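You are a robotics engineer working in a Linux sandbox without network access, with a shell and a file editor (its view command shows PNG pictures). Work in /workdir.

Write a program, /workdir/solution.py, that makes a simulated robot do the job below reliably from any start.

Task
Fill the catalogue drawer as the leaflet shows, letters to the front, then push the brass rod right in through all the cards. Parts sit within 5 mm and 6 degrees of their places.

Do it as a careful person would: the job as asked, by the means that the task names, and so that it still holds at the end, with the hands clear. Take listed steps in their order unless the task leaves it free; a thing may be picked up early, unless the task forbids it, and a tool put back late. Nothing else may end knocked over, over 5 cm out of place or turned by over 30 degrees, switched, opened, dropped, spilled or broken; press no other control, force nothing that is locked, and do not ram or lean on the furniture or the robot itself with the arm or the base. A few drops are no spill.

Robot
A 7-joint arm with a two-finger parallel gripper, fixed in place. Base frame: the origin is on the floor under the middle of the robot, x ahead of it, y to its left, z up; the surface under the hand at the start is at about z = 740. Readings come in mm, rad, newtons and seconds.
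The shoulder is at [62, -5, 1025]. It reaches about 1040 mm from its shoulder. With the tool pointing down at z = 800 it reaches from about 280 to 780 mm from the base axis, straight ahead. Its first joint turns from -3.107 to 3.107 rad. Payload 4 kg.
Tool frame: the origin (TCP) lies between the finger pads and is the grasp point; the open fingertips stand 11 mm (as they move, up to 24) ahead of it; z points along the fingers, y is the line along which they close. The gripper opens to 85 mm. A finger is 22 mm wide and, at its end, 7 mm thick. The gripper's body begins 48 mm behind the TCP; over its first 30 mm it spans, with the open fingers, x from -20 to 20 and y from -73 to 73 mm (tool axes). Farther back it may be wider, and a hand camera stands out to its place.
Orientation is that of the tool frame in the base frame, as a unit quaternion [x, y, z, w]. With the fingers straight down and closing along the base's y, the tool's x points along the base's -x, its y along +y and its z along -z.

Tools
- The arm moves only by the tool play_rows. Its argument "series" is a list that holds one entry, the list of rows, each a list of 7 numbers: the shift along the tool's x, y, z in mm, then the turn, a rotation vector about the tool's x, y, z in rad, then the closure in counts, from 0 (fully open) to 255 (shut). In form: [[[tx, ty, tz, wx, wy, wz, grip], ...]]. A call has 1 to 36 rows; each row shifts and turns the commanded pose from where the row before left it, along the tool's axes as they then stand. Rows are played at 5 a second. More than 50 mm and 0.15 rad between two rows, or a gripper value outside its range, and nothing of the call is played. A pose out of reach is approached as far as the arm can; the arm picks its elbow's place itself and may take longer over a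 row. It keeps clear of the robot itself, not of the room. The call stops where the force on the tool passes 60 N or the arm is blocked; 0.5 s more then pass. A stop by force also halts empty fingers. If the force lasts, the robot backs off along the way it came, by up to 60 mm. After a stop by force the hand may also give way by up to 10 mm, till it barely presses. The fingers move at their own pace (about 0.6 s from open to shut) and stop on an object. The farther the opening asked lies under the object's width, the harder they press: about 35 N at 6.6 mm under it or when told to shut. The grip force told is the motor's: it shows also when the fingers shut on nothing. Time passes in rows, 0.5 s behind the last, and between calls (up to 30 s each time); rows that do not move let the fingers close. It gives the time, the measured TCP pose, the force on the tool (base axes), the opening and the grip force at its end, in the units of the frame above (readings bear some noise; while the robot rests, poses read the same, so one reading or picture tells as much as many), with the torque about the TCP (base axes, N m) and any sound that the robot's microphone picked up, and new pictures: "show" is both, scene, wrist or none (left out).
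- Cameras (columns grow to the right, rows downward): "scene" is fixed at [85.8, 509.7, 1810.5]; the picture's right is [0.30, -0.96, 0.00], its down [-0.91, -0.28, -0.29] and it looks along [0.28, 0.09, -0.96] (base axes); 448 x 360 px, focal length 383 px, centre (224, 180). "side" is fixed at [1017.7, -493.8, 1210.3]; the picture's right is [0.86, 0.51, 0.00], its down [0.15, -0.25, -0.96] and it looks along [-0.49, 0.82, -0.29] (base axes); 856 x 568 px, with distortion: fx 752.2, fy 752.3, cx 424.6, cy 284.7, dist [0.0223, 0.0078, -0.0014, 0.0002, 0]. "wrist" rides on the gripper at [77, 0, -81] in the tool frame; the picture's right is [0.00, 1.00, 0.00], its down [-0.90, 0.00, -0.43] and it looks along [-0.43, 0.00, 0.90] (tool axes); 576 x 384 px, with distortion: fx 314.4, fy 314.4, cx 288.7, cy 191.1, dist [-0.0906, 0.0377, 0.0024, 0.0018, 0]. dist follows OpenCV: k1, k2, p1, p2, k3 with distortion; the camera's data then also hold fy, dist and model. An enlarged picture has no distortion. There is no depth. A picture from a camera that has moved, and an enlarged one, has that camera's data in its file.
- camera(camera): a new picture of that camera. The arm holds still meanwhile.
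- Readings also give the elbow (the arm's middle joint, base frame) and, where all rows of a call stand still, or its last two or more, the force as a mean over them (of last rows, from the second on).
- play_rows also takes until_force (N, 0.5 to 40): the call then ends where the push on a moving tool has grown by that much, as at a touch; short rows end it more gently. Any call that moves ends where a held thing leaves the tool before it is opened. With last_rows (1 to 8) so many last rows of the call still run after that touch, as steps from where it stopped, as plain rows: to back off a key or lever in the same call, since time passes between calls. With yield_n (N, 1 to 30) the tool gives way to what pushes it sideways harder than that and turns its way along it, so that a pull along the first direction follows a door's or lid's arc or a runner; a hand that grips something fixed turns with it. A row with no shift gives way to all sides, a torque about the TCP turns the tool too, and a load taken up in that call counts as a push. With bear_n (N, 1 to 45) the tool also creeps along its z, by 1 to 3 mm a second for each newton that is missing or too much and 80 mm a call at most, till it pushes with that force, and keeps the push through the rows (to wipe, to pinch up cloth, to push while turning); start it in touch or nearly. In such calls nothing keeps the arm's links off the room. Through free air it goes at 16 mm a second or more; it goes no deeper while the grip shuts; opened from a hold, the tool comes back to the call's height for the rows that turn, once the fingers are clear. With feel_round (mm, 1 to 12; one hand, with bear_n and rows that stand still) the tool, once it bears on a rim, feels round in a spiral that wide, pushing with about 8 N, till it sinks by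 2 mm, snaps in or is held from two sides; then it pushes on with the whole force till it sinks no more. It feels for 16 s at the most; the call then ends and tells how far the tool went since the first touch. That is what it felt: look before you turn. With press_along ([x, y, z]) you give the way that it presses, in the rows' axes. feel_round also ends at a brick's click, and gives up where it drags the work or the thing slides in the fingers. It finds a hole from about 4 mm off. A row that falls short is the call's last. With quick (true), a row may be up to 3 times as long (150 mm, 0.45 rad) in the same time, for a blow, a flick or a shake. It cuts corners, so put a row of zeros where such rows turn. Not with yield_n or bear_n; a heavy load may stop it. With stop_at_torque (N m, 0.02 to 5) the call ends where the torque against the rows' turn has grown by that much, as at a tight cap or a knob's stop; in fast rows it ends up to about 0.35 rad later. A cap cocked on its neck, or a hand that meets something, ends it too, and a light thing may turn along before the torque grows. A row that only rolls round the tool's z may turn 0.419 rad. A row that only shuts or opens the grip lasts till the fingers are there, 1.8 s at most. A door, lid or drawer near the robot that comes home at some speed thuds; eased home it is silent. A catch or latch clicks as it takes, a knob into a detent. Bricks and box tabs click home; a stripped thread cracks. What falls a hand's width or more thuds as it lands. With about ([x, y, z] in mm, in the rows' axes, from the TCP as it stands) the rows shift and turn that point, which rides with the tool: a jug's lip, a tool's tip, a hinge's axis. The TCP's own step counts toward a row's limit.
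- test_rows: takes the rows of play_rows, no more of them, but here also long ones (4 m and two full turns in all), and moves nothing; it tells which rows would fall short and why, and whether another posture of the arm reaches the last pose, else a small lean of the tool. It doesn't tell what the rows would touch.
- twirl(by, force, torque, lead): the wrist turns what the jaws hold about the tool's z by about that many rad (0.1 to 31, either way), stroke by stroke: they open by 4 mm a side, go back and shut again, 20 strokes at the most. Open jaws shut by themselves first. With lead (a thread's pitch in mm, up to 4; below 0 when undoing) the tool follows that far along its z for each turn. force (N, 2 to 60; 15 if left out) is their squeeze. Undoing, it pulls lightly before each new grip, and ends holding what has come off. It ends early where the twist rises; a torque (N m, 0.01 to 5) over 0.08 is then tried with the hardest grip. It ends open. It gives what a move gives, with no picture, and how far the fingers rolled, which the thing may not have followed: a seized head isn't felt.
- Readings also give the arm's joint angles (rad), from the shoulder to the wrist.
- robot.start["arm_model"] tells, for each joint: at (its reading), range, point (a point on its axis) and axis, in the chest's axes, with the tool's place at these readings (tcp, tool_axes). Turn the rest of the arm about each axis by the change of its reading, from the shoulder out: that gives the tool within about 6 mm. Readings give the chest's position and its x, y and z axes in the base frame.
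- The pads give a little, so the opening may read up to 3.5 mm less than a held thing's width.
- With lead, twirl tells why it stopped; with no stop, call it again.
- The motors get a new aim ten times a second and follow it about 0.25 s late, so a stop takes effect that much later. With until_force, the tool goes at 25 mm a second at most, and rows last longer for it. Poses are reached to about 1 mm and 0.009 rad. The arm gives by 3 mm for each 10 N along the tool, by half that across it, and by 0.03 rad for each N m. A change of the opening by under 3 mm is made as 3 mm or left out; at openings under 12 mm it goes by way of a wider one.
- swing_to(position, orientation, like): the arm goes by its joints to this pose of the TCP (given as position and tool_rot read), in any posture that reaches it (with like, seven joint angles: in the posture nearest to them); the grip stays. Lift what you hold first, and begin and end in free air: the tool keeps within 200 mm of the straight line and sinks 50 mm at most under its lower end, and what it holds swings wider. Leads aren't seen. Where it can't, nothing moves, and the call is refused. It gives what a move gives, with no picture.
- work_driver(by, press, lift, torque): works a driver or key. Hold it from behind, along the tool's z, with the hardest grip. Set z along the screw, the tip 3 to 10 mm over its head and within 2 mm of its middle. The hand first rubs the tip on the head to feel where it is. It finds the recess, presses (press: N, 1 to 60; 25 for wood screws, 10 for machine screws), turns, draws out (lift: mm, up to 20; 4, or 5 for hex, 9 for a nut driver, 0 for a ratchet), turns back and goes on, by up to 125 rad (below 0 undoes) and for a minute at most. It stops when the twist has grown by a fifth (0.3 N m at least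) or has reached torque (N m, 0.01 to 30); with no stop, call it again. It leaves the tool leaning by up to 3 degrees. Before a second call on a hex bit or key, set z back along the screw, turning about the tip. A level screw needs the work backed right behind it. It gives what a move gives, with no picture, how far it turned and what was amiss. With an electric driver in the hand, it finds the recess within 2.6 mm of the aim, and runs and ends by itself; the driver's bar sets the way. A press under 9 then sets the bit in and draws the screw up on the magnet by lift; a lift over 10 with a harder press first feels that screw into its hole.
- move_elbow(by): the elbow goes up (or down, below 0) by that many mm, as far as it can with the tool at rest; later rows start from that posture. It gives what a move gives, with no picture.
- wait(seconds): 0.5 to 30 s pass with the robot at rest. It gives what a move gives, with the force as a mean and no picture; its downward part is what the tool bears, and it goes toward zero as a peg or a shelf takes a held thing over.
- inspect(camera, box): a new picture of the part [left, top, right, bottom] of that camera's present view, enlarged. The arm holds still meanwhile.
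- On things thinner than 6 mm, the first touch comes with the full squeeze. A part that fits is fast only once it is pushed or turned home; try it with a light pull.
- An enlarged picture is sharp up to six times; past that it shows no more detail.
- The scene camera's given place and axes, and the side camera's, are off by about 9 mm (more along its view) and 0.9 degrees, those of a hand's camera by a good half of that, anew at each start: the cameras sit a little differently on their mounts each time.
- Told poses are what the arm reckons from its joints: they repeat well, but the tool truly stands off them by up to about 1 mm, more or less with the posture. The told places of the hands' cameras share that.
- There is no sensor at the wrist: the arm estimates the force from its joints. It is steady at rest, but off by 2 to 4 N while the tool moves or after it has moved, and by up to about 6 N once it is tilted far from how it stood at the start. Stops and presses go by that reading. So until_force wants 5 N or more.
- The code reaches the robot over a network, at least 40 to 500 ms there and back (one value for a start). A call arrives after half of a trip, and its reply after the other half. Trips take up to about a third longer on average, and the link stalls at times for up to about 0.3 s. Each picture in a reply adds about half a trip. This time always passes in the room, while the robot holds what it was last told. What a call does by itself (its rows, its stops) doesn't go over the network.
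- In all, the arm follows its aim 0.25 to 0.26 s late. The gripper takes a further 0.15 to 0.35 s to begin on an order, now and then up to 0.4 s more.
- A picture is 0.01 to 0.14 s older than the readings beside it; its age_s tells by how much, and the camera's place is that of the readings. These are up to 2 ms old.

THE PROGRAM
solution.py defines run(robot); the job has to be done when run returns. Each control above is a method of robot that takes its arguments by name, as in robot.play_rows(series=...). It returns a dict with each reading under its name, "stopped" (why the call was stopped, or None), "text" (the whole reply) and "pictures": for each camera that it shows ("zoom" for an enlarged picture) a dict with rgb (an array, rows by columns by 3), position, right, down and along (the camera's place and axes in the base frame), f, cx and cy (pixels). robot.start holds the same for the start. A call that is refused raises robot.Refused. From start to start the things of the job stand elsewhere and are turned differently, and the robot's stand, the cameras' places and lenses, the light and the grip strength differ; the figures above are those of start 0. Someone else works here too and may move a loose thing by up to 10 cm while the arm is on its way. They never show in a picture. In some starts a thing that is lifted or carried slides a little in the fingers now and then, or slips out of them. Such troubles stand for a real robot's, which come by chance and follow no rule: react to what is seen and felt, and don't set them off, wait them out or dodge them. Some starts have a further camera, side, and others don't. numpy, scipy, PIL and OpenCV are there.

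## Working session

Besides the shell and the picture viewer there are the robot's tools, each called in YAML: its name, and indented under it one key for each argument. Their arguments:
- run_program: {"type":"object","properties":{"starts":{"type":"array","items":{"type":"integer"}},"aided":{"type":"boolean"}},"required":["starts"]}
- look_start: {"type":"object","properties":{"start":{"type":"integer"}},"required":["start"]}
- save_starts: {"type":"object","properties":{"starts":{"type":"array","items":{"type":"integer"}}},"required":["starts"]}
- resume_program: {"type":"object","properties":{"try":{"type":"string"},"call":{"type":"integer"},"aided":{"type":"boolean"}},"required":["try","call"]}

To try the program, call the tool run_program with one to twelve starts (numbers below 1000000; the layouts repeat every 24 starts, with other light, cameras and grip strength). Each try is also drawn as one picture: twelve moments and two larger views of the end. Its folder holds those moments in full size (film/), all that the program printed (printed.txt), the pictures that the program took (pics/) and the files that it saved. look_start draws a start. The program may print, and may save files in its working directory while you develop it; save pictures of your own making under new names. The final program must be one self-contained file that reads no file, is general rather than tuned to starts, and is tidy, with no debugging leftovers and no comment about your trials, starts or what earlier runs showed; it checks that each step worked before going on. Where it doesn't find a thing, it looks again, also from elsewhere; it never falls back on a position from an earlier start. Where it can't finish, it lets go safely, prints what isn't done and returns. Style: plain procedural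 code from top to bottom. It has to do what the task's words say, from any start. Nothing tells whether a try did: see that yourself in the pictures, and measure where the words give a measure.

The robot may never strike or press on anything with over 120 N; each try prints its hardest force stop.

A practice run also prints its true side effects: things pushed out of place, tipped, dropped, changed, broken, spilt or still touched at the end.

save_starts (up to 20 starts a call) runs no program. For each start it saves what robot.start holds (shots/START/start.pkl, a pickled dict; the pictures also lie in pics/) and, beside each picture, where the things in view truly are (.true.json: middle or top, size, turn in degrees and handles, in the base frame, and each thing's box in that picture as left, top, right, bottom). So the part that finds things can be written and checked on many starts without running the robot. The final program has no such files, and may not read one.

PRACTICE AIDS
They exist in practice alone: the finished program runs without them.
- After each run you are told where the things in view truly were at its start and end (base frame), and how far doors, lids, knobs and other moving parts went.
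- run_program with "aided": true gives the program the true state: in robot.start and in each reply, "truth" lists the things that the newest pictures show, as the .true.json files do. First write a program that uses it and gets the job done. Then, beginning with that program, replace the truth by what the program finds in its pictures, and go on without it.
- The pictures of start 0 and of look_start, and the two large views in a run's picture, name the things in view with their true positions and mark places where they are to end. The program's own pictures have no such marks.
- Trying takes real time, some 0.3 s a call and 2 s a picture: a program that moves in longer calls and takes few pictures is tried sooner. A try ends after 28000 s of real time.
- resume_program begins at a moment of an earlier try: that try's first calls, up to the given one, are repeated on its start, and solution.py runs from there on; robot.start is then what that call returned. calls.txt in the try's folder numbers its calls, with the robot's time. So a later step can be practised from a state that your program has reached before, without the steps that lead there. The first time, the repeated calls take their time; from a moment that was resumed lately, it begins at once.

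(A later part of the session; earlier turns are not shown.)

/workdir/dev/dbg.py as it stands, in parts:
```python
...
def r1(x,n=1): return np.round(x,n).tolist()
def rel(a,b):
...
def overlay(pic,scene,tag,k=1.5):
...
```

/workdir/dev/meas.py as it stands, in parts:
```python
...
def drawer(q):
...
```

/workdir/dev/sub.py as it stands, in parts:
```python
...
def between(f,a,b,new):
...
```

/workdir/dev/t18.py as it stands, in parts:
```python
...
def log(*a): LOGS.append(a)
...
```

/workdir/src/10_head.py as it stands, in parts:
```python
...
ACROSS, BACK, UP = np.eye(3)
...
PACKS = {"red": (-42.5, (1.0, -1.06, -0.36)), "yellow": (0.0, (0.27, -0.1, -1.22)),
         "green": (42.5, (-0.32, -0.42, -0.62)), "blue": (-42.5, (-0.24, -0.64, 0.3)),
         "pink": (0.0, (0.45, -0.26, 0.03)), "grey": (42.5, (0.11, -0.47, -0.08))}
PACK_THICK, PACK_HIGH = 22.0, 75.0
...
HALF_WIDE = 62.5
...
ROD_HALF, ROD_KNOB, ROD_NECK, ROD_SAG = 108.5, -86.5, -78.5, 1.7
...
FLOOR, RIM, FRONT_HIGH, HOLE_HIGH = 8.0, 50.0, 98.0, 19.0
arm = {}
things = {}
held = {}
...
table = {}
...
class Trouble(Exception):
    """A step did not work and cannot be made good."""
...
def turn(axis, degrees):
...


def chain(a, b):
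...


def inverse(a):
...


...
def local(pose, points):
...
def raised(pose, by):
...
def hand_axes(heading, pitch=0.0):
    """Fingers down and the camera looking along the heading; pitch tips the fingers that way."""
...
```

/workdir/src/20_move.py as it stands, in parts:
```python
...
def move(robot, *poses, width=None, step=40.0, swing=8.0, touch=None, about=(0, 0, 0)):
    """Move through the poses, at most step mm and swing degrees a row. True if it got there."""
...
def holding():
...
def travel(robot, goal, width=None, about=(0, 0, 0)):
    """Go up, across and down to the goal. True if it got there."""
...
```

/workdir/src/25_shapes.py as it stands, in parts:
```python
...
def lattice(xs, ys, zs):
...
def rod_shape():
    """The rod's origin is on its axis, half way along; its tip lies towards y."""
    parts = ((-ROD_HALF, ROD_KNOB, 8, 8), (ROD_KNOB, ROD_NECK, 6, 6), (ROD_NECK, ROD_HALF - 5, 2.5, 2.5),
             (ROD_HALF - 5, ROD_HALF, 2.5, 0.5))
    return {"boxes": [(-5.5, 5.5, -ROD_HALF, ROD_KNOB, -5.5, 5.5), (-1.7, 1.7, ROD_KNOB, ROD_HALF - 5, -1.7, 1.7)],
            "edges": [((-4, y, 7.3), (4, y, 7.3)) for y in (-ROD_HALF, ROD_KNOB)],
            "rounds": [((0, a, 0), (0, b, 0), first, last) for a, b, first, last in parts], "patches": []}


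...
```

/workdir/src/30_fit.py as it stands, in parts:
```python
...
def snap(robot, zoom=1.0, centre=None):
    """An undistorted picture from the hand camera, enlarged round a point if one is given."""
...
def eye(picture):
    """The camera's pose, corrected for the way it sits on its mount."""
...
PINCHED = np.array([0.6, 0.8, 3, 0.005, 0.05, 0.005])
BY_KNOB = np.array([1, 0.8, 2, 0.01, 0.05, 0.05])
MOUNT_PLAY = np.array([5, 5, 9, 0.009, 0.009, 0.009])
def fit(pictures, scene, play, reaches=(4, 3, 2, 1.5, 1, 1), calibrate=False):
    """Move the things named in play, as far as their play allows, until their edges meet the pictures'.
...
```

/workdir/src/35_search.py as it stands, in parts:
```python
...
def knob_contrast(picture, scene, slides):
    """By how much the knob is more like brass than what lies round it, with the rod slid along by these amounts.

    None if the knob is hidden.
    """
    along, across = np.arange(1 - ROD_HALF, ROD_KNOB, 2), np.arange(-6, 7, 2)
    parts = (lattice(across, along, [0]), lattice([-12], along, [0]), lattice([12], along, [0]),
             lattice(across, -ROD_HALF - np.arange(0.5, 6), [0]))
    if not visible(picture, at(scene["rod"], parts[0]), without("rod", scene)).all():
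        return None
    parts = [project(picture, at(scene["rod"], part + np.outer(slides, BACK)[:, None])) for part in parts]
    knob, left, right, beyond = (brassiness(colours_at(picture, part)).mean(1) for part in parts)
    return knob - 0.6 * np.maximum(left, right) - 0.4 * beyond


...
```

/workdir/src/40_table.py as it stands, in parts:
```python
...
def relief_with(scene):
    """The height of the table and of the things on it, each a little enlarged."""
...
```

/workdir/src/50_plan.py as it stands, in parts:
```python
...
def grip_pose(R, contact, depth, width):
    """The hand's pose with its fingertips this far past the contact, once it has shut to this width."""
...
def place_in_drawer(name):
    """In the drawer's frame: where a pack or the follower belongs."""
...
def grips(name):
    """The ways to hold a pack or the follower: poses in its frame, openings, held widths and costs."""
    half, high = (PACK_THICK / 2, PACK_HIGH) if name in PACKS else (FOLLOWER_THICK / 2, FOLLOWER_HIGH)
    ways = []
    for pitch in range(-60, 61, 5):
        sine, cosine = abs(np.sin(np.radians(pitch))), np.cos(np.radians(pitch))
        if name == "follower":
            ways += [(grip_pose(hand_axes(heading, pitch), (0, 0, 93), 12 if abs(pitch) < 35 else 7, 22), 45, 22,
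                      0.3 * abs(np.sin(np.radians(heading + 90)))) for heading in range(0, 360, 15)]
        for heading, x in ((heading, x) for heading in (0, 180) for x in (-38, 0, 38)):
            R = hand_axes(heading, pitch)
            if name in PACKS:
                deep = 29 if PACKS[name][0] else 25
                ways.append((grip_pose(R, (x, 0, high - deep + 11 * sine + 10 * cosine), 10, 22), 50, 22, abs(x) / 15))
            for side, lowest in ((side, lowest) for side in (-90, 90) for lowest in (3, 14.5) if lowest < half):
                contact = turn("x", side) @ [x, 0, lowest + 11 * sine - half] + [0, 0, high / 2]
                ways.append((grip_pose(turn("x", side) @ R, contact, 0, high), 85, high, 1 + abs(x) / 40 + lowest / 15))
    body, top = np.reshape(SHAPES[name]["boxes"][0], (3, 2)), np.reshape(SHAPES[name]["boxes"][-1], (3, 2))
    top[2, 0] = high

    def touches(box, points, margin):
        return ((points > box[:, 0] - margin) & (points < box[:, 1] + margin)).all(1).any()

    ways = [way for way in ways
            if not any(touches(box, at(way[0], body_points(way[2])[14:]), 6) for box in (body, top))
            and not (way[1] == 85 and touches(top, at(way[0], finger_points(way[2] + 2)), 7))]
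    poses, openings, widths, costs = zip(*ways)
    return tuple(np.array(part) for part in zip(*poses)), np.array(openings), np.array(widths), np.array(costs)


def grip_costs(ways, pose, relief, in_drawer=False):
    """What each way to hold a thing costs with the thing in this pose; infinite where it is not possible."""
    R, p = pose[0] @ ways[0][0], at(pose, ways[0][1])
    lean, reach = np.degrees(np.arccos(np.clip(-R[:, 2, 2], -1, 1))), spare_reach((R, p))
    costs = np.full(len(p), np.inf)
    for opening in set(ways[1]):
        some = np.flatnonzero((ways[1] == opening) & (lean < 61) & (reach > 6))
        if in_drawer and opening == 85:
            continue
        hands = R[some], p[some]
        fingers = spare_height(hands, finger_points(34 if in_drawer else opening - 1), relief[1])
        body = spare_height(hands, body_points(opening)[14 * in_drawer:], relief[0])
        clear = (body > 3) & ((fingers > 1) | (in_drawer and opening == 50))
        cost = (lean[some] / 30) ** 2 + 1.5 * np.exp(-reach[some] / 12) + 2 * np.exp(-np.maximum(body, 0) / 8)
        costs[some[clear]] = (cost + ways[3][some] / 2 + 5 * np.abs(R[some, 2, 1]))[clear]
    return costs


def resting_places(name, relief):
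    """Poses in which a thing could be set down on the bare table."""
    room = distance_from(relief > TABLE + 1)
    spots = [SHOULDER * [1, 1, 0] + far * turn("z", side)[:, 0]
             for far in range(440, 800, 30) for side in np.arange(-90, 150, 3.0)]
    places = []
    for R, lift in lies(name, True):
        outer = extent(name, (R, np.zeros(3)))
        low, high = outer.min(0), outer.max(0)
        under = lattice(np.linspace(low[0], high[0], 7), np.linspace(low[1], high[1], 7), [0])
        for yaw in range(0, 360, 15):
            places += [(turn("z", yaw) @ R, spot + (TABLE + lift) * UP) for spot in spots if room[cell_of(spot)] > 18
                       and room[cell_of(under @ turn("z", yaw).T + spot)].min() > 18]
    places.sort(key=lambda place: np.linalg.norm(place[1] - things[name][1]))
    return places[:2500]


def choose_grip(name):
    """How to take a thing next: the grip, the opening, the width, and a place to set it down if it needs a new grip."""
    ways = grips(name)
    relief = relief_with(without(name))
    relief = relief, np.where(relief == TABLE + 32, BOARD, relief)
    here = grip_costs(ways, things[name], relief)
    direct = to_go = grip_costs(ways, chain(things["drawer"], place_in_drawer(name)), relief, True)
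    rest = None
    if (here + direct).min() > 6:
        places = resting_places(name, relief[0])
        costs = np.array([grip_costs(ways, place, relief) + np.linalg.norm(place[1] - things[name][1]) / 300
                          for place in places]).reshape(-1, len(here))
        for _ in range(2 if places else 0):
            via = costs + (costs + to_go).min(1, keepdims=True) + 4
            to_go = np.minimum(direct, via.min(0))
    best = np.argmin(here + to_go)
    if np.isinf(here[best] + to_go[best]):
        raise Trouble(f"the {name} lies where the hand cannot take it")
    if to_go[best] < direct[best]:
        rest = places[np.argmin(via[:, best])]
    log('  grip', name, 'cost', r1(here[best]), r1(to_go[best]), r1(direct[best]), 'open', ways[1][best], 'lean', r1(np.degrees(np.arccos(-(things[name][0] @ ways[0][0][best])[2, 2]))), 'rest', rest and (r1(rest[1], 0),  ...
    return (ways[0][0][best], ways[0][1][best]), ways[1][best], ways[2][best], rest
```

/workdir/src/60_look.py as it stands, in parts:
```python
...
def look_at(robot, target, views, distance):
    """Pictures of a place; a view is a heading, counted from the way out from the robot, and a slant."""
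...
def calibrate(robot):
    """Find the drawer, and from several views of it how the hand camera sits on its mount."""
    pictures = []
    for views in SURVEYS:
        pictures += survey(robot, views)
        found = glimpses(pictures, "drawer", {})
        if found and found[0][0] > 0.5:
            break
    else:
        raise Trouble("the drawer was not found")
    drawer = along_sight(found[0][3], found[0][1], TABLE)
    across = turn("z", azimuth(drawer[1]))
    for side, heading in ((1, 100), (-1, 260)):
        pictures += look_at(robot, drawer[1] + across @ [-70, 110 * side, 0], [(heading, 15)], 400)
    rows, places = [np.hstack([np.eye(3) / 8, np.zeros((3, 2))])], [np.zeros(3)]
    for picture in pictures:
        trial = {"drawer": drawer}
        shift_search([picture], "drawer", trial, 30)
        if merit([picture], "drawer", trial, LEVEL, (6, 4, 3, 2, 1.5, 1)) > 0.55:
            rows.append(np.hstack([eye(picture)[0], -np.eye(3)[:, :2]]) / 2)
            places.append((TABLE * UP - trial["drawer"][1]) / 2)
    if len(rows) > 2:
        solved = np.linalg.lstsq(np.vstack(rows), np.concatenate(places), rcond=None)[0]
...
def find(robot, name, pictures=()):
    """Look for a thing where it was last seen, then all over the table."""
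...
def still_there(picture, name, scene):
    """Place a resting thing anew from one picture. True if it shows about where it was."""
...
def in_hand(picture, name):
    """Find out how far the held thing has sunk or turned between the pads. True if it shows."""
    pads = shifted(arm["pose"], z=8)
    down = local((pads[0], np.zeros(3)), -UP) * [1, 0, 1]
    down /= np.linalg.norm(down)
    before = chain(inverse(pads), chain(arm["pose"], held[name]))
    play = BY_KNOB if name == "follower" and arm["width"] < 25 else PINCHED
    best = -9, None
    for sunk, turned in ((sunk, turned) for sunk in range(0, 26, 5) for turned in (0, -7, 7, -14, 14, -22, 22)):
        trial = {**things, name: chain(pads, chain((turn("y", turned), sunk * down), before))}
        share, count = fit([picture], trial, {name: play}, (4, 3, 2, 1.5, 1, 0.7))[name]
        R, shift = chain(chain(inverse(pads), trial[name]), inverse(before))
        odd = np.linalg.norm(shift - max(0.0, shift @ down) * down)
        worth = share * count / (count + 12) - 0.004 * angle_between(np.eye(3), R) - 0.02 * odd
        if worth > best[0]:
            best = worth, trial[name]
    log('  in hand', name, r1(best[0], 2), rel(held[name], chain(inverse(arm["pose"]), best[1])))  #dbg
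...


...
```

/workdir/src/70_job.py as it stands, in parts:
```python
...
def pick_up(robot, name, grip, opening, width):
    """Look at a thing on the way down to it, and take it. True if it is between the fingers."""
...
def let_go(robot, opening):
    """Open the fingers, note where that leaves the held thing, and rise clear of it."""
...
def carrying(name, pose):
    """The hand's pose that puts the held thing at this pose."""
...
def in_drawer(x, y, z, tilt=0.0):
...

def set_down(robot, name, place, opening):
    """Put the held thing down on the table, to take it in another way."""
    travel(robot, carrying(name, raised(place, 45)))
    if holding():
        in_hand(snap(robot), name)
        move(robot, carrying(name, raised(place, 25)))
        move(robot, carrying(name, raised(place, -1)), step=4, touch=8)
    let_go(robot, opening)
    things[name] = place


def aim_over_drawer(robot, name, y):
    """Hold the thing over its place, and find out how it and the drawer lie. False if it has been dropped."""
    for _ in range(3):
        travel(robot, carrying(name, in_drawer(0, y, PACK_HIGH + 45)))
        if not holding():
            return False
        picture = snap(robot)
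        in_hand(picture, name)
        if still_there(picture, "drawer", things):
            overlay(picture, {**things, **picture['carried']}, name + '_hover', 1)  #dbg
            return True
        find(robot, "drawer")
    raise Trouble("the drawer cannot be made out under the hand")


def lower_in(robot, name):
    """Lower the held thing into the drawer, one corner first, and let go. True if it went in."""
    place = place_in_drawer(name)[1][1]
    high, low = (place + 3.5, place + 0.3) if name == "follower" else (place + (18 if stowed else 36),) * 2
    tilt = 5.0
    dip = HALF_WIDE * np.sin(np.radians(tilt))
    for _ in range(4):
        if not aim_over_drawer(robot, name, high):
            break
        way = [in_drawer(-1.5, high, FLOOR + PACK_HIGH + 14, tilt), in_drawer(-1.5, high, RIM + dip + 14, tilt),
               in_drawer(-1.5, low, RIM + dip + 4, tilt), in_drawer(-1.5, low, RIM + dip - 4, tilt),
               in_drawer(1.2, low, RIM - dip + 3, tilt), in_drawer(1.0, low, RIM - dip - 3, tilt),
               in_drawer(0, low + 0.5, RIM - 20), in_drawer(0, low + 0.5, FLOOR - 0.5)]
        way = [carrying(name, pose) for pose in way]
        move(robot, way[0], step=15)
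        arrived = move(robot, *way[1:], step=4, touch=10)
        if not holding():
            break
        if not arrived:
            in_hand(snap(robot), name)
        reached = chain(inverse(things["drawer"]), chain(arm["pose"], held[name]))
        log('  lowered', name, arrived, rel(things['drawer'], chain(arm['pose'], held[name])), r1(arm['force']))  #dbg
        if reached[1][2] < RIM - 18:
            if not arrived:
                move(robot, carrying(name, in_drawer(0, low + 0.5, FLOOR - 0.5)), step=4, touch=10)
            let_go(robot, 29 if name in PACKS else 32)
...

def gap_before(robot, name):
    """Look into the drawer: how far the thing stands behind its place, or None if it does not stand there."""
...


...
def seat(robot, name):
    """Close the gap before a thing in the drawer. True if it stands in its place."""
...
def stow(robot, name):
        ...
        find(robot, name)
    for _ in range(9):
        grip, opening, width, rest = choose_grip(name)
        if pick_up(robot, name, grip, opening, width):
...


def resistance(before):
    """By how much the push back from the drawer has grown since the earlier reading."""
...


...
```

View /workdir/pics/a.png

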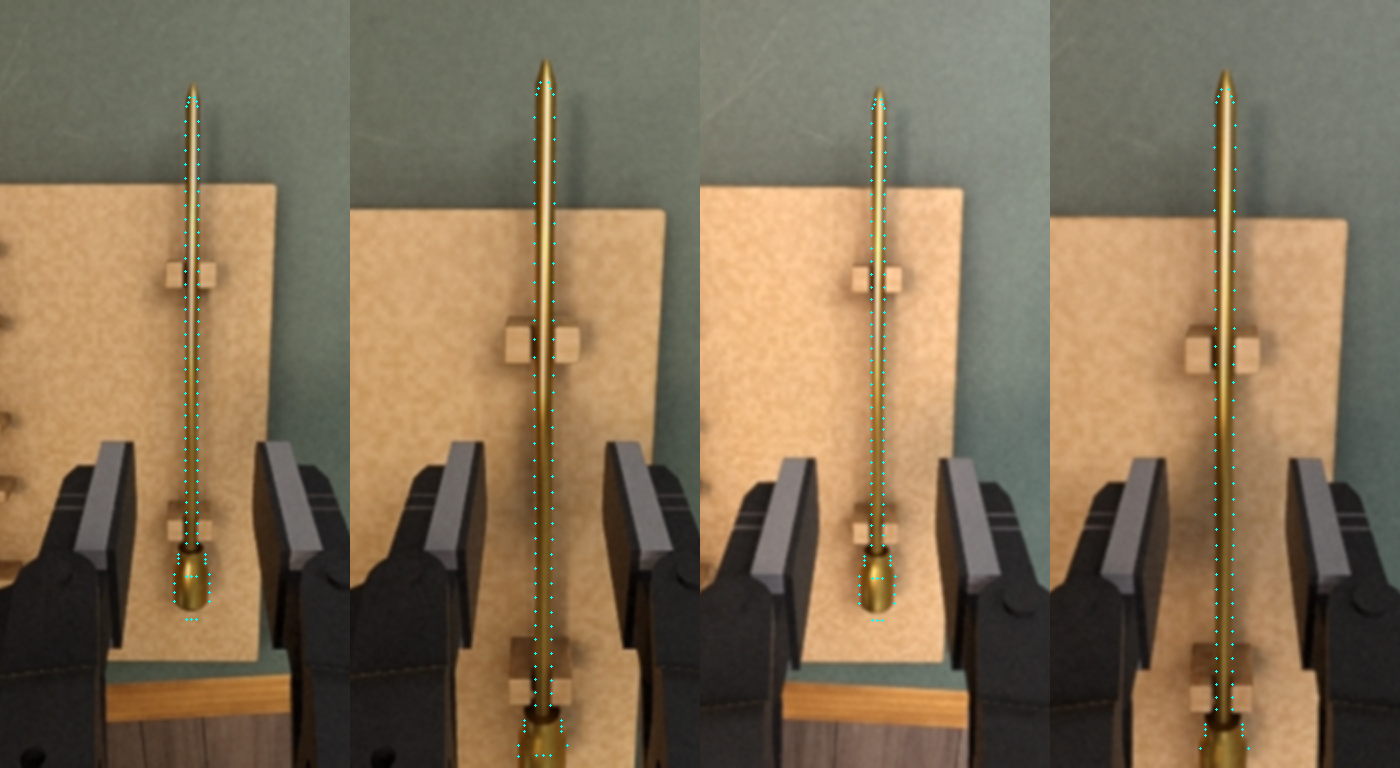

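```bash
cd /workdir; python - <<'E'
from dev.sub import *
sub('src/35_search.py','''    along, across = np.arange(1 - ROD_HALF, ROD_KNOB, 2), np.arange(-6, 7, 2)
''','''    sight = local(scene["rod"], eye(picture)[1]) + ROD_HALF * BACK
    end = -ROD_HALF - 7 * abs(sight[1]) / np.hypot(sight[0], sight[2])
    along, across = np.linspace(end + 0.5, ROD_KNOB, 12), np.arange(-6, 7, 2)
''')
sub('src/35_search.py','lattice(across, -ROD_HALF - np.arange(0.5, 6), [0])','lattice(across, end - np.arange(0.5, 6), [0])')
sub('src/25_shapes.py','(ROD_KNOB, ROD_NECK, 6, 6), (ROD_NECK, ROD_HALF - 5, 2.5, 2.5),\n             (ROD_HALF - 5, ROD_HALF, 2.5, 0.5))','(ROD_KNOB, ROD_NECK, 7.6, 5.7), (ROD_NECK, ROD_HALF - 6, 2.5, 2.5),\n             (ROD_HALF - 6, ROD_HALF, 2.5, 0.5))')
sub('src/25_shapes.py','[((-4, y, 7.3), (4, y, 7.3)) for y in (-ROD_HALF, ROD_KNOB)]','[((-3, y, z), (3, y, z)) for y, z in ((-ROD_HALF, 7.5), (ROD_NECK, 5.3))]')
# grips
sub('src/50_plan.py','''        if name == "follower":
            ways += [(grip_pose(hand_axes(heading, pitch), (0, 0, 93), 12 if abs(pitch) < 35 else 7, 22), 45, 22,
''','''        if name == "follower" and abs(pitch) <= 30:
            ways += [(grip_pose(hand_axes(heading, pitch), (0, 0, 93), 12, 22), 45, 22,
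''')
sub('src/50_plan.py','''            if name in PACKS:
                deep = 29 if PACKS[name][0] else 25
                ways.append((grip_pose(R, (x, 0, high - deep + 11 * sine + 10 * cosine), 10, 22), 50, 22, abs(x) / 15))
''','''            deep = 29 if name in PACKS and PACKS[name][0] else 25
            ways.append((grip_pose(R, (x, 0, high - deep + 11 * sine + 10 * cosine), 10, 2 * half), 2 * half + 28,
                         2 * half, abs(x) / 15))
''')
sub('src/50_plan.py','''        some = np.flatnonzero((ways[1] == opening) & (lean < 61) & (reach > 6))
        if in_drawer and opening == 85:
''','''        some = np.flatnonzero((ways[1] == opening) & (lean < (26 if in_drawer else 61)) & (reach > 6))
        if in_drawer and opening > 50:
''')
sub('src/50_plan.py','''def resting_places(name, relief):
    """Poses in which a thing could be set down on the bare table."""''','''def resting_places(name, relief, near):
    """Poses in which a thing could be set down on the bare table, the nearest first."""''')
sub('src/50_plan.py','places.sort(key=lambda place: np.linalg.norm(place[1] - things[name][1]))','places.sort(key=lambda place: np.linalg.norm(place[1] - near))')
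sub('src/50_plan.py','resting_places(name, relief[0])','resting_places(name, relief[0], things[name][1])')
sub('src/50_plan.py','''def choose_grip(name):''','''def place_aside(name, opening):
    """Where the held thing is best set down, as it is held now."""
    relief, (R, p) = relief_with(things), inverse(held[name])
    way = (R[None], p[None]), np.array([opening]), None, np.zeros(1)
    places = resting_places(name, relief, arm["pose"][1])
    costs = [grip_costs(way, place, (relief, relief))[0] + np.linalg.norm(place[1] - arm["pose"][1]) / 300
             for place in places]
    if not np.isfinite(costs).any():
        raise Trouble(f"there is no room to set the {name} down")
    return places[np.argmin(costs)]


def choose_grip(name):''')
sub('src/50_plan.py',"r1(np.degrees(np.arccos(-(things[name][0] @ ways[0][0][best])[2, 2])))","r1(np.degrees(np.arccos(min(1, -(things[name][0] @ ways[0][0][best])[2, 2]))))")
# in hand
between('src/60_look.py','    play = BY_KNOB if','        R, shift = chain(chain(inverse(pads)','''    trials = [(0, 0, HELD_FAST, 0.08)] + [(sunk, turned, PINCHED, 0) for sunk in range(0, 26, 5)
                                          for turned in (0, -7, 7, -14, 14, -22, 22)]
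    best = -9, None
    for sunk, turned, play, bonus in trials:
        trial = {**things, name: chain(pads, chain((turn("y", turned), sunk * down), before))}
        if name == "follower" and arm["width"] < 25:
            play = play + BY_KNOB
        share, count = fit([picture], trial, {name: play}, (4, 3, 2, 1.5, 1, 0.7))[name]
''')
sub('src/60_look.py','worth = share * count / (count + 12) - 0.004','worth = share * count / (count + 12) + bonus - 0.004')
sub('src/30_fit.py','BY_KNOB = np.array([1, 0.8, 2, 0.01, 0.05, 0.05])','HELD_FAST = np.array([0.6, 0.8, 0.5, 0.005, 0.003, 0.005])\nBY_KNOB = np.array([0, 0, 0, 0, 0, 0.03])')
sub('src/60_look.py','''    rows, places = [np.hstack''','''    pictures += look_at(robot, drawer[1] + 40 * UP, [(180, 8)], 230)
    rows, places = [np.hstack''')
sub('src/60_look.py','if found and found[0][0] > 0.5:\n            things[name]','if found and found[0][0] > (0.42 if name == "rod" else 0.5):\n            things[name]')
between('src/70_job.py','def aim_over_drawer','def gap_before','''def aim_over_drawer(robot, name, y):
    """Hold the thing over its place, and find out how it and the drawer lie. False if it cannot go in like that."""
    for _ in range(3):
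        if not travel(robot, carrying(name, in_drawer(0, y, PACK_HIGH + 45))) or not holding():
            return False
        picture = snap(robot)
        if not in_hand(picture, name) or carrying(name, things["drawer"])[0][2, 2] > -0.85:
            return False
        if still_there(picture, "drawer", things):
            overlay(picture, {**things, **picture['carried']}, name + '_hover', 1)  #dbg
            return True
        find(robot, "drawer")
    raise Trouble("the drawer cannot be made out under the hand")


def lower_in(robot, name):
    """Lower the held thing into the drawer, one corner first, and let go. True if it went in."""
    place = place_in_drawer(name)[1][1]
    high, low = (place + 3.5, place + 0.3) if name == "follower" else (place + (18 if stowed else 36),) * 2
    tilt = 5.0
    dip = HALF_WIDE * np.sin(np.radians(tilt))
    for _ in range(3):
        if not aim_over_drawer(robot, name, high):
            break
        way = [in_drawer(-1.5, high, FLOOR + PACK_HIGH + 14, tilt), in_drawer(-1.5, high, RIM + dip + 14, tilt),
               in_drawer(-1.5, low, RIM + dip + 4, tilt), in_drawer(-1.5, low, RIM + dip - 4, tilt),
               in_drawer(1.2, low, RIM - dip + 3, tilt), in_drawer(1.0, low, RIM - dip - 3, tilt),
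               in_drawer(0, low + 0.5, RIM - 20)]
        way = [carrying(name, pose) for pose in way]
        move(robot, way[0], step=15)
        move(robot, *way[1:], step=4, touch=10)
        for _ in range(3):
            if not holding() or not in_hand(snap(robot), name):
                break
            R, (_, _, height) = chain(inverse(things["drawer"]), chain(arm["pose"], held[name]))
            log('  lowered', name, height < RIM - 12, rel(things['drawer'], chain(arm['pose'], held[name])), r1(arm['force']))  #dbg
            if height + HALF_WIDE * abs(R[2, 0]) > RIM - 10:
                break
            if move(robot, carrying(name, in_drawer(0, low + 0.5, FLOOR - 0.5)), step=4, touch=10) or height < FLOOR + 4:
                let_go(robot, 29 if name in PACKS else 32)
                things[name] = in_drawer(0, low, FLOOR)
                return True
        move(robot, raised(arm["aim"], 50), step=10)
    return False


''')
between('src/70_job.py','    for _ in range(9):\n        grip, opening','def resistance','''    for _ in range(12):
        grip, opening, width, rest = choose_grip(name)
        if pick_up(robot, name, grip, opening, width):
            move(robot, raised(arm["aim"], 25), step=10)
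            if rest or not lower_in(robot, name):
                if set_down(robot, name, rest, opening):
                    continue
            elif seat(robot, name):
                return
        find(robot, name)
    raise Trouble(f"the {name} could not be put in its place")


''')
between('src/70_job.py','def set_down','def aim_over','''def set_down(robot, name, place, opening):
    """Put the held thing down on the table, to take it in another way. False if it has been dropped."""
    if holding():
        place = place or place_aside(name, opening)
        travel(robot, carrying(name, raised(place, 45)))
    if holding():
        in_hand(snap(robot), name)
        move(robot, carrying(name, raised(place, 25)), step=10, touch=10)
        move(robot, carrying(name, raised(place, -1)), step=4, touch=8)
    kept = holding()
    log('  set down' if kept else 'ODD dropped', name, r1(arm['pose'][1]), arm['reply']['time'])  #dbg
    let_go(robot, opening)
    if kept:
        things[name] = place
    return kept


''')
E
time python dev/t18.py 022_start29 022_start31 020_start25 020_start27 | tail -8; ./mk dev/dbg.py
```

```text
022_start29 42 follower 1 [(0.55, [3.0, 1.0, -3.0], 1), (0.55, [3.0, 1.0, -3.0], 1), (0.47, [4.0, 0.0, -0.0], 4)]
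022_start29 44 follower 1 [(0.63, [2.0, 0.0, -1.0], 0), (0.61, [-0.0, 1.0, -10.0], 5), (0.59, [-0.0, 0.0, -7.0], 5)]
022_start31 25 green 0 [(0.69, [-1.0, 1.0, 1.0], 0), (0.69, [-1.0, 1.0, 1.0], 0), (0.73, [4.0, 1.0, 4.0], 9)]
020_start25 27 blue 2 [(0.53, [4.0, 1.0, -1.0], 0), (0.5, [3.0, 1.0, -1.0], 0), (0.44, [3.0, 1.0, -1.0], 0)]
020_start27 26 blue 1 [(0.69, [-0.0, 1.0, 0.0], 0), (0.64, [-0.0, 0.0, 1.0], 0), (0.67, [3.0, 0.0, 5.0], 7)]
31 [[0.53 0.5  0.44]
 [0.63 0.64 0.59]
 [0.71 0.73 0.7 ]]
real	0m45.812s
user	0m44.895s
sys	0m0.260s
```

run_program:
  starts: [24,30,33,34,35,36,37,38]
  aided: true

```text
start 24: the program ran to its end; ended at 177 s after 69 calls; force stops 0; side effects: none; picture: runs/023_start24/film.png
truly, at the start (base frame, mm): catalogue drawer middle [443.0, 554.0, 789.0], turned 154.0 degrees; red card pack middle [589.0, 354.0, 797.0], turned -41.0 degrees; yellow card pack middle [204.0, 614.0, 797.0], turned -47.0 degrees; green card pack middle [638.0, 411.0, 797.0], turned -41.0 degrees; blue card pack middle [314.0, 717.0, 797.0], turned -47.0 degrees; pink card pack middle [540.0, 297.0, 797.0], turned -41.0 degrees; grey card pack middle [259.0, 666.0, 797.0], turned -47.0 degrees; follower block middle [91.0, 819.0, 755.0], turned 30.0 degrees; brass rod middle [710.0, 303.0, 768.0], turned -41.0 degrees; card board middle [232.0, 695.0, 755.0], turned -47.0 degrees
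truly, at the end (base frame, mm): catalogue drawer middle [445.0, 537.0, 789.0], turned -124.0 degrees; red card pack middle [589.0, 354.0, 797.0], turned -41.0 degrees; yellow card pack middle [204.0, 614.0, 797.0], turned -47.0 degrees; green card pack middle [638.0, 411.0, 797.0], turned -41.0 degrees; blue card pack middle [314.0, 717.0, 797.0], turned -47.0 degrees; pink card pack middle [540.0, 297.0, 797.0], turned -41.0 degrees; grey card pack middle [259.0, 666.0, 797.0], turned -47.0 degrees; follower block middle [91.0, 819.0, 755.0], turned 30.0 degrees; brass rod middle [710.0, 303.0, 768.0], turned -41.0 degrees; card board middle [232.0, 695.0, 755.0], turned -47.0 degrees; card and rod board middle [619.0, 328.0, 756.0], turned -41.0 degrees; catalogue leaflet middle [675.0, 784.0, 873.0], turned -36.0 degrees
Stopped: the drawer stands where the hand cannot take it. Not in place: red, yellow, green, blue, pink, grey, follower, rod

start 30: the program ran to its end; ended at 811 s after 401 calls; force stops 1, the hardest at 82 N; side effects: none; picture: runs/023_start30/film.png
truly, at the start (base frame, mm): catalogue drawer middle [345.0, 427.0, 789.0], turned -45.0 degrees; red card pack middle [438.0, 231.0, 797.0], turned -34.0 degrees; yellow card pack middle [50.0, 476.0, 797.0], turned -46.0 degrees; green card pack middle [480.0, 293.0, 797.0], turned -34.0 degrees; blue card pack middle [157.0, 581.0, 797.0], turned -46.0 degrees; pink card pack middle [396.0, 168.0, 797.0], turned -34.0 degrees; grey card pack middle [103.0, 528.0, 797.0], turned -46.0 degrees; follower block middle [-38.0, 529.0, 802.0], turned 39.0 degrees; brass rod middle [565.0, 194.0, 768.0], turned -34.0 degrees; card and rod board middle [471.0, 208.0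, 756.0], turned -34.0 degrees; catalogue leaflet middle [545.0, 599.0, 873.0], turned -28.0 degrees
truly, at the end (base frame, mm): catalogue drawer middle [363.0, 441.0, 789.0], turned -64.0 degrees; red card pack middle [300.0, 411.0, 793.0], turned -64.0 degrees; yellow card pack middle [320.0, 421.0, 793.0], turned -64.0 degrees; green card pack middle [342.0, 431.0, 793.0], turned -64.0 degrees; blue card pack middle [362.0, 442.0, 793.0], turned -64.0 degrees; pink card pack middle [382.0, 451.0, 793.0], turned -64.0 degrees; grey card pack middle [401.0, 461.0, 793.0], turned -64.0 degrees; follower block middle [425.0, 472.0, 798.0], turned 116.0 degrees; brass rod middle [-128.0, 95.0, 51.0], turned -50.0 degrees; card board middle [76.0, 557.0, 755.0], turned -46.0 degrees
[62]   swing NOT possible it found no way there; nothing mov
[76]   swing NOT possible it found no way there; nothing mov
[95]   swing NOT possible it found no way there; nothing mov
Stopped: the rod was not found. Not in place: rod

start 33: the program ran to its end; ended at 501 s after 255 calls; force stops 0; side effects: none; picture: runs/023_start33/film.png
truly, at the start (base frame, mm): catalogue drawer middle [395.0, 503.0, 789.0], turned -21.0 degrees; red card pack middle [479.0, 247.0, 797.0], turned -44.0 degrees; yellow card pack middle [113.0, 517.0, 797.0], turned -38.0 degrees; green card pack middle [531.0, 302.0, 797.0], turned -44.0 degrees; blue card pack middle [206.0, 635.0, 797.0], turned -38.0 degrees; pink card pack middle [427.0, 193.0, 797.0], turned -44.0 degrees; grey card pack middle [159.0, 576.0, 797.0], turned -38.0 degrees; follower block middle [-93.0, 635.0, 755.0], turned 80.0 degrees; brass rod middle [598.0, 190.0, 768.0], turned -44.0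 degrees; card and rod board middle [508.0, 220.0, 756.0], turned -44.0 degrees; catalogue leaflet middle [616.0, 664.0, 873.0], turned -37.0 degrees
truly, at the end (base frame, mm): catalogue drawer middle [397.0, 440.0, 789.0], turned -53.0 degrees; red card pack middle [341.0, 399.0, 793.0], turned -53.0 degrees; yellow card pack middle [358.0, 412.0, 793.0], turned -53.0 degrees; green card pack middle [376.0, 425.0, 793.0], turned -53.0 degrees; blue card pack middle [393.0, 439.0, 793.0], turned -53.0 degrees; pink card pack middle [412.0, 451.0, 793.0], turned -53.0 degrees; grey card pack middle [430.0, 466.0, 793.0], turned -53.0 degrees; follower block middle [51.0, 850.0, 755.0], turned -15.0 degrees; brass rod middle [598.0, 190.0, 768.0], turned -44.0 degrees; card board middle [128.0, 601.0, 755.0], turned -38.0 degrees
[0]   swing NOT possible it found no way there; nothing move
[47]   swing NOT possible it found no way there; nothing mov
[49]   swing NOT possible it found no way there; nothing mov
[52]   swing NOT possible it found no way there; nothing mov
Stopped: the follower lies where the hand cannot take it. Not in place: follower, rod

start 34: the program ran to its end; ended at 668 s after 316 calls; force stops 0; side effects: none; picture: runs/023_start34/film.png
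truly, at the start (base frame, mm): catalogue drawer middle [715.0, 103.0, 789.0], turned -95.0 degrees; red card pack middle [552.0, -84.0, 797.0], turned -87.0 degrees; yellow card pack middle [479.0, 327.0, 797.0], turned -86.0 degrees; green card pack middle [627.0, -81.0, 797.0], turned -87.0 degrees; blue card pack middle [629.0, 338.0, 797.0], turned -86.0 degrees; pink card pack middle [478.0, -88.0, 797.0], turned -87.0 degrees; grey card pack middle [554.0, 333.0, 797.0], turned -86.0 degrees; follower block middle [486.0, 487.0, 802.0], turned 131.0 degrees; brass rod middle [599.0, -208.0, 768.0], turned -87.0 degrees; card and rod board middle [554.0, -124.0, 756.0], turned -87.0 degrees; card board middle [551.0, 373.0, 755.0], turned -86.0 degrees
truly, at the end (base frame, mm): catalogue drawer middle [721.0, 104.0, 789.0], turned -95.0 degrees; red card pack middle [651.0, 110.0, 793.0], turned -95.0 degrees; yellow card pack middle [673.0, 108.0, 793.0], turned -95.0 degrees; green card pack middle [696.0, 107.0, 793.0], turned -95.0 degrees; blue card pack middle [718.0, 105.0, 793.0], turned -95.0 degrees; pink card pack middle [740.0, 102.0, 793.0], turned -95.0 degrees; grey card pack middle [762.0, 101.0, 793.0], turned -95.0 degrees; follower block middle [788.0, 99.0, 798.0], turned -95.0 degrees; brass rod middle [706.0, 106.0, 758.0], turned -95.0 degrees; card and rod board middle [555.0, -125.0, 756.0], turned -87.0 degrees; card board middle [551.0, 373.0, 755.0], turned -86.0 degrees; catalogue leaflet middle [964.0, 51.0, 873.0], turned -88.0 degrees
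The drawer is filled and the rod is home.

start 35: the program ran to its end; ended at 739 s after 348 calls; force stops 0; side effects: none; picture: runs/023_start35/film.png
truly, at the start (base frame, mm): catalogue drawer middle [486.0, 577.0, 789.0], turned -49.0 degrees; red card pack middle [523.0, 325.0, 797.0], turned -36.0 degrees; yellow card pack middle [176.0, 591.0, 797.0], turned -46.0 degrees; green card pack middle [567.0, 386.0, 797.0], turned -36.0 degrees; blue card pack middle [284.0, 696.0, 797.0], turned -46.0 degrees; pink card pack middle [479.0, 264.0, 797.0], turned -36.0 degrees; grey card pack middle [230.0, 643.0, 797.0], turned -46.0 degrees; follower block middle [46.0, 791.0, 755.0], turned 26.0 degrees; brass rod middle [649.0, 284.0, 768.0], turned -36.0 degrees
truly, at the end (base frame, mm): catalogue drawer middle [481.0, 553.0, 789.0], turned -50.0 degrees; red card pack middle [428.0, 508.0, 793.0], turned -50.0 degrees; yellow card pack middle [445.0, 522.0, 793.0], turned -50.0 degrees; green card pack middle [462.0, 538.0, 793.0], turned -50.0 degrees; blue card pack middle [480.0, 551.0, 793.0], turned -50.0 degrees; pink card pack middle [497.0, 565.0, 793.0], turned -50.0 degrees; grey card pack middle [513.0, 580.0, 793.0], turned -50.0 degrees; follower block middle [533.0, 597.0, 798.0], turned -50.0 degrees; brass rod middle [470.0, 543.0, 758.0], turned -50.0 degrees; card and rod board middle [556.0, 302.0, 756.0], turned -36.0 degrees; card board middle [202.0, 672.0, 755.0], turned -46.0 degrees; catalogue leaflet middle [684.0, 688.0, 873.0], turned -46.0 degrees
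[47]   swing NOT possible it found no way there; nothing mov
The drawer is filled and the rod is home.

start 36: the program ran to its end; ended at 674 s after 316 calls; force stops 0; side effects: none; picture: runs/023_start36/film.png
truly, at the start (base frame, mm): catalogue drawer middle [390.0, 487.0, 789.0], turned 166.0 degrees; red card pack middle [515.0, 296.0, 797.0], turned -38.0 degrees; yellow card pack middle [152.0, 545.0, 797.0], turned -45.0 degrees; green card pack middle [561.0, 355.0, 797.0], turned -38.0 degrees; blue card pack middle [258.0, 651.0, 797.0], turned -45.0 degrees; pink card pack middle [468.0, 237.0, 797.0], turned -38.0 degrees; grey card pack middle [205.0, 598.0, 797.0], turned -45.0 degrees; follower block middle [96.0, 714.0, 802.0], turned 30.0 degrees; brass rod middle [638.0, 250.0, 768.0], turned -38.0 degrees; card and rod board middle [546.0, 271.0, 756.0], turned -38.0 degrees
truly, at the end (base frame, mm): catalogue drawer middle [445.0, 507.0, 789.0], turned -51.0 degrees; red card pack middle [391.0, 464.0, 793.0], turned -51.0 degrees; yellow card pack middle [408.0, 477.0, 793.0], turned -51.0 degrees; green card pack middle [427.0, 493.0, 793.0], turned -51.0 degrees; blue card pack middle [445.0, 507.0, 793.0], turned -51.0 degrees; pink card pack middle [462.0, 521.0, 793.0], turned -51.0 degrees; grey card pack middle [479.0, 535.0, 793.0], turned -51.0 degrees; follower block middle [499.0, 551.0, 798.0], turned -51.0 degrees; brass rod middle [434.0, 498.0, 758.0], turned -52.0 degrees; card board middle [177.0, 627.0, 755.0], turned -45.0 degrees; card and rod board middle [547.0, 271.0, 756.0], turned -38.0 degrees; catalogue leaflet middle [594.0, 708.0, 873.0], turned -33.0 degrees
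The drawer is filled and the rod is home.

start 37: the program ran to its end; ended at 1009 s after 425 calls; force stops 0; side effects: none; picture: runs/023_start37/film.png
truly, at the start (base frame, mm): catalogue drawer middle [447.0, 532.0, 789.0], turned -51.0 degrees; red card pack middle [495.0, 310.0, 797.0], turned -46.0 degrees; yellow card pack middle [124.0, 538.0, 797.0], turned -47.0 degrees; green card pack middle [548.0, 363.0, 797.0], turned -46.0 degrees; blue card pack middle [234.0, 641.0, 797.0], turned -47.0 degrees; pink card pack middle [441.0, 258.0, 797.0], turned -46.0 degrees; grey card pack middle [179.0, 590.0, 797.0], turned -47.0 degrees; follower block middle [124.0, 737.0, 802.0], turned -25.0 degrees; brass rod middle [611.0, 248.0, 768.0], turned -46.0 degrees; card and rod board middle [523.0, 282.0, 756.0], turned -46.0 degrees
truly, at the end (base frame, mm): catalogue drawer middle [499.0, 569.0, 789.0], turned -45.0 degrees; red card pack middle [449.0, 520.0, 793.0], turned -45.0 degrees; yellow card pack middle [465.0, 536.0, 793.0], turned -45.0 degrees; green card pack middle [481.0, 552.0, 793.0], turned -45.0 degrees; blue card pack middle [497.0, 567.0, 793.0], turned -45.0 degrees; pink card pack middle [513.0, 582.0, 793.0], turned -45.0 degrees; grey card pack middle [528.0, 598.0, 793.0], turned -45.0 degrees; follower block middle [547.0, 616.0, 798.0], turned -45.0 degrees; brass rod middle [489.0, 558.0, 758.0], turned -44.0 degrees; card and rod board middle [523.0, 281.0, 756.0], turned -46.0 degrees; card board middle [152.0, 619.0, 755.0], turned -47.0 degrees; catalogue leaflet middle [681.0, 657.0, 873.0], turned -45.0 degrees
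The drawer is filled and the rod is home.

start 38: the program ran to its end; ended at 1139 s after 503 calls; force stops 0; side effects: none; picture: runs/023_start38/film.png
truly, at the start (base frame, mm): catalogue drawer middle [476.0, 511.0, 789.0], turned 116.0 degrees; red card pack middle [569.0, 291.0, 797.0], turned -43.0 degrees; yellow card pack middle [209.0, 557.0, 797.0], turned -52.0 degrees; green card pack middle [620.0, 346.0, 797.0], turned -43.0 degrees; blue card pack middle [328.0, 649.0, 797.0], turned -52.0 degrees; pink card pack middle [519.0, 236.0, 797.0], turned -43.0 degrees; grey card pack middle [269.0, 603.0, 797.0], turned -52.0 degrees; follower block middle [127.0, 793.0, 755.0], turned 23.0 degrees; brass rod middle [689.0, 235.0, 768.0], turned -43.0 degrees; card and rod board middle [599.0, 264.0, 756.0], turned -43.0 degrees
truly, at the end (base frame, mm): catalogue drawer middle [574.0, 543.0, 789.0], turned -55.0 degrees; red card pack middle [516.0, 503.0, 793.0], turned -55.0 degrees; yellow card pack middle [535.0, 516.0, 793.0], turned -55.0 degrees; green card pack middle [552.0, 529.0, 793.0], turned -55.0 degrees; blue card pack middle [570.0, 541.0, 793.0], turned -55.0 degrees; pink card pack middle [588.0, 554.0, 793.0], turned -55.0 degrees; grey card pack middle [607.0, 567.0, 793.0], turned -55.0 degrees; follower block middle [629.0, 584.0, 798.0], turned -55.0 degrees; brass rod middle [494.0, 486.0, 837.0], turned -44.0 degrees; card board middle [244.0, 635.0, 755.0], turned -52.0 degrees
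[54]   swing NOT possible it found no way there; nothing mov
Stopped: the rod was not found. Not in place: rod
```

```bash
cd /workdir && wc -l src/*.py && ls runs | tail -20
```

```text
  133 src/10_head.py
  129 src/20_move.py
   86 src/25_shapes.py
  175 src/30_fit.py
  240 src/35_search.py
  125 src/40_table.py
  205 src/50_plan.py
  182 src/60_look.py
  350 src/70_job.py
 1625 total
019_start5
020_start25
020_start26
020_start27
020_start28
021_start26
022_start24
022_start29
022_start30
022_start31
022_start32
022_start33
023_start24
023_start30
023_start33
023_start34
023_start35
023_start36
023_start37
023_start38
```

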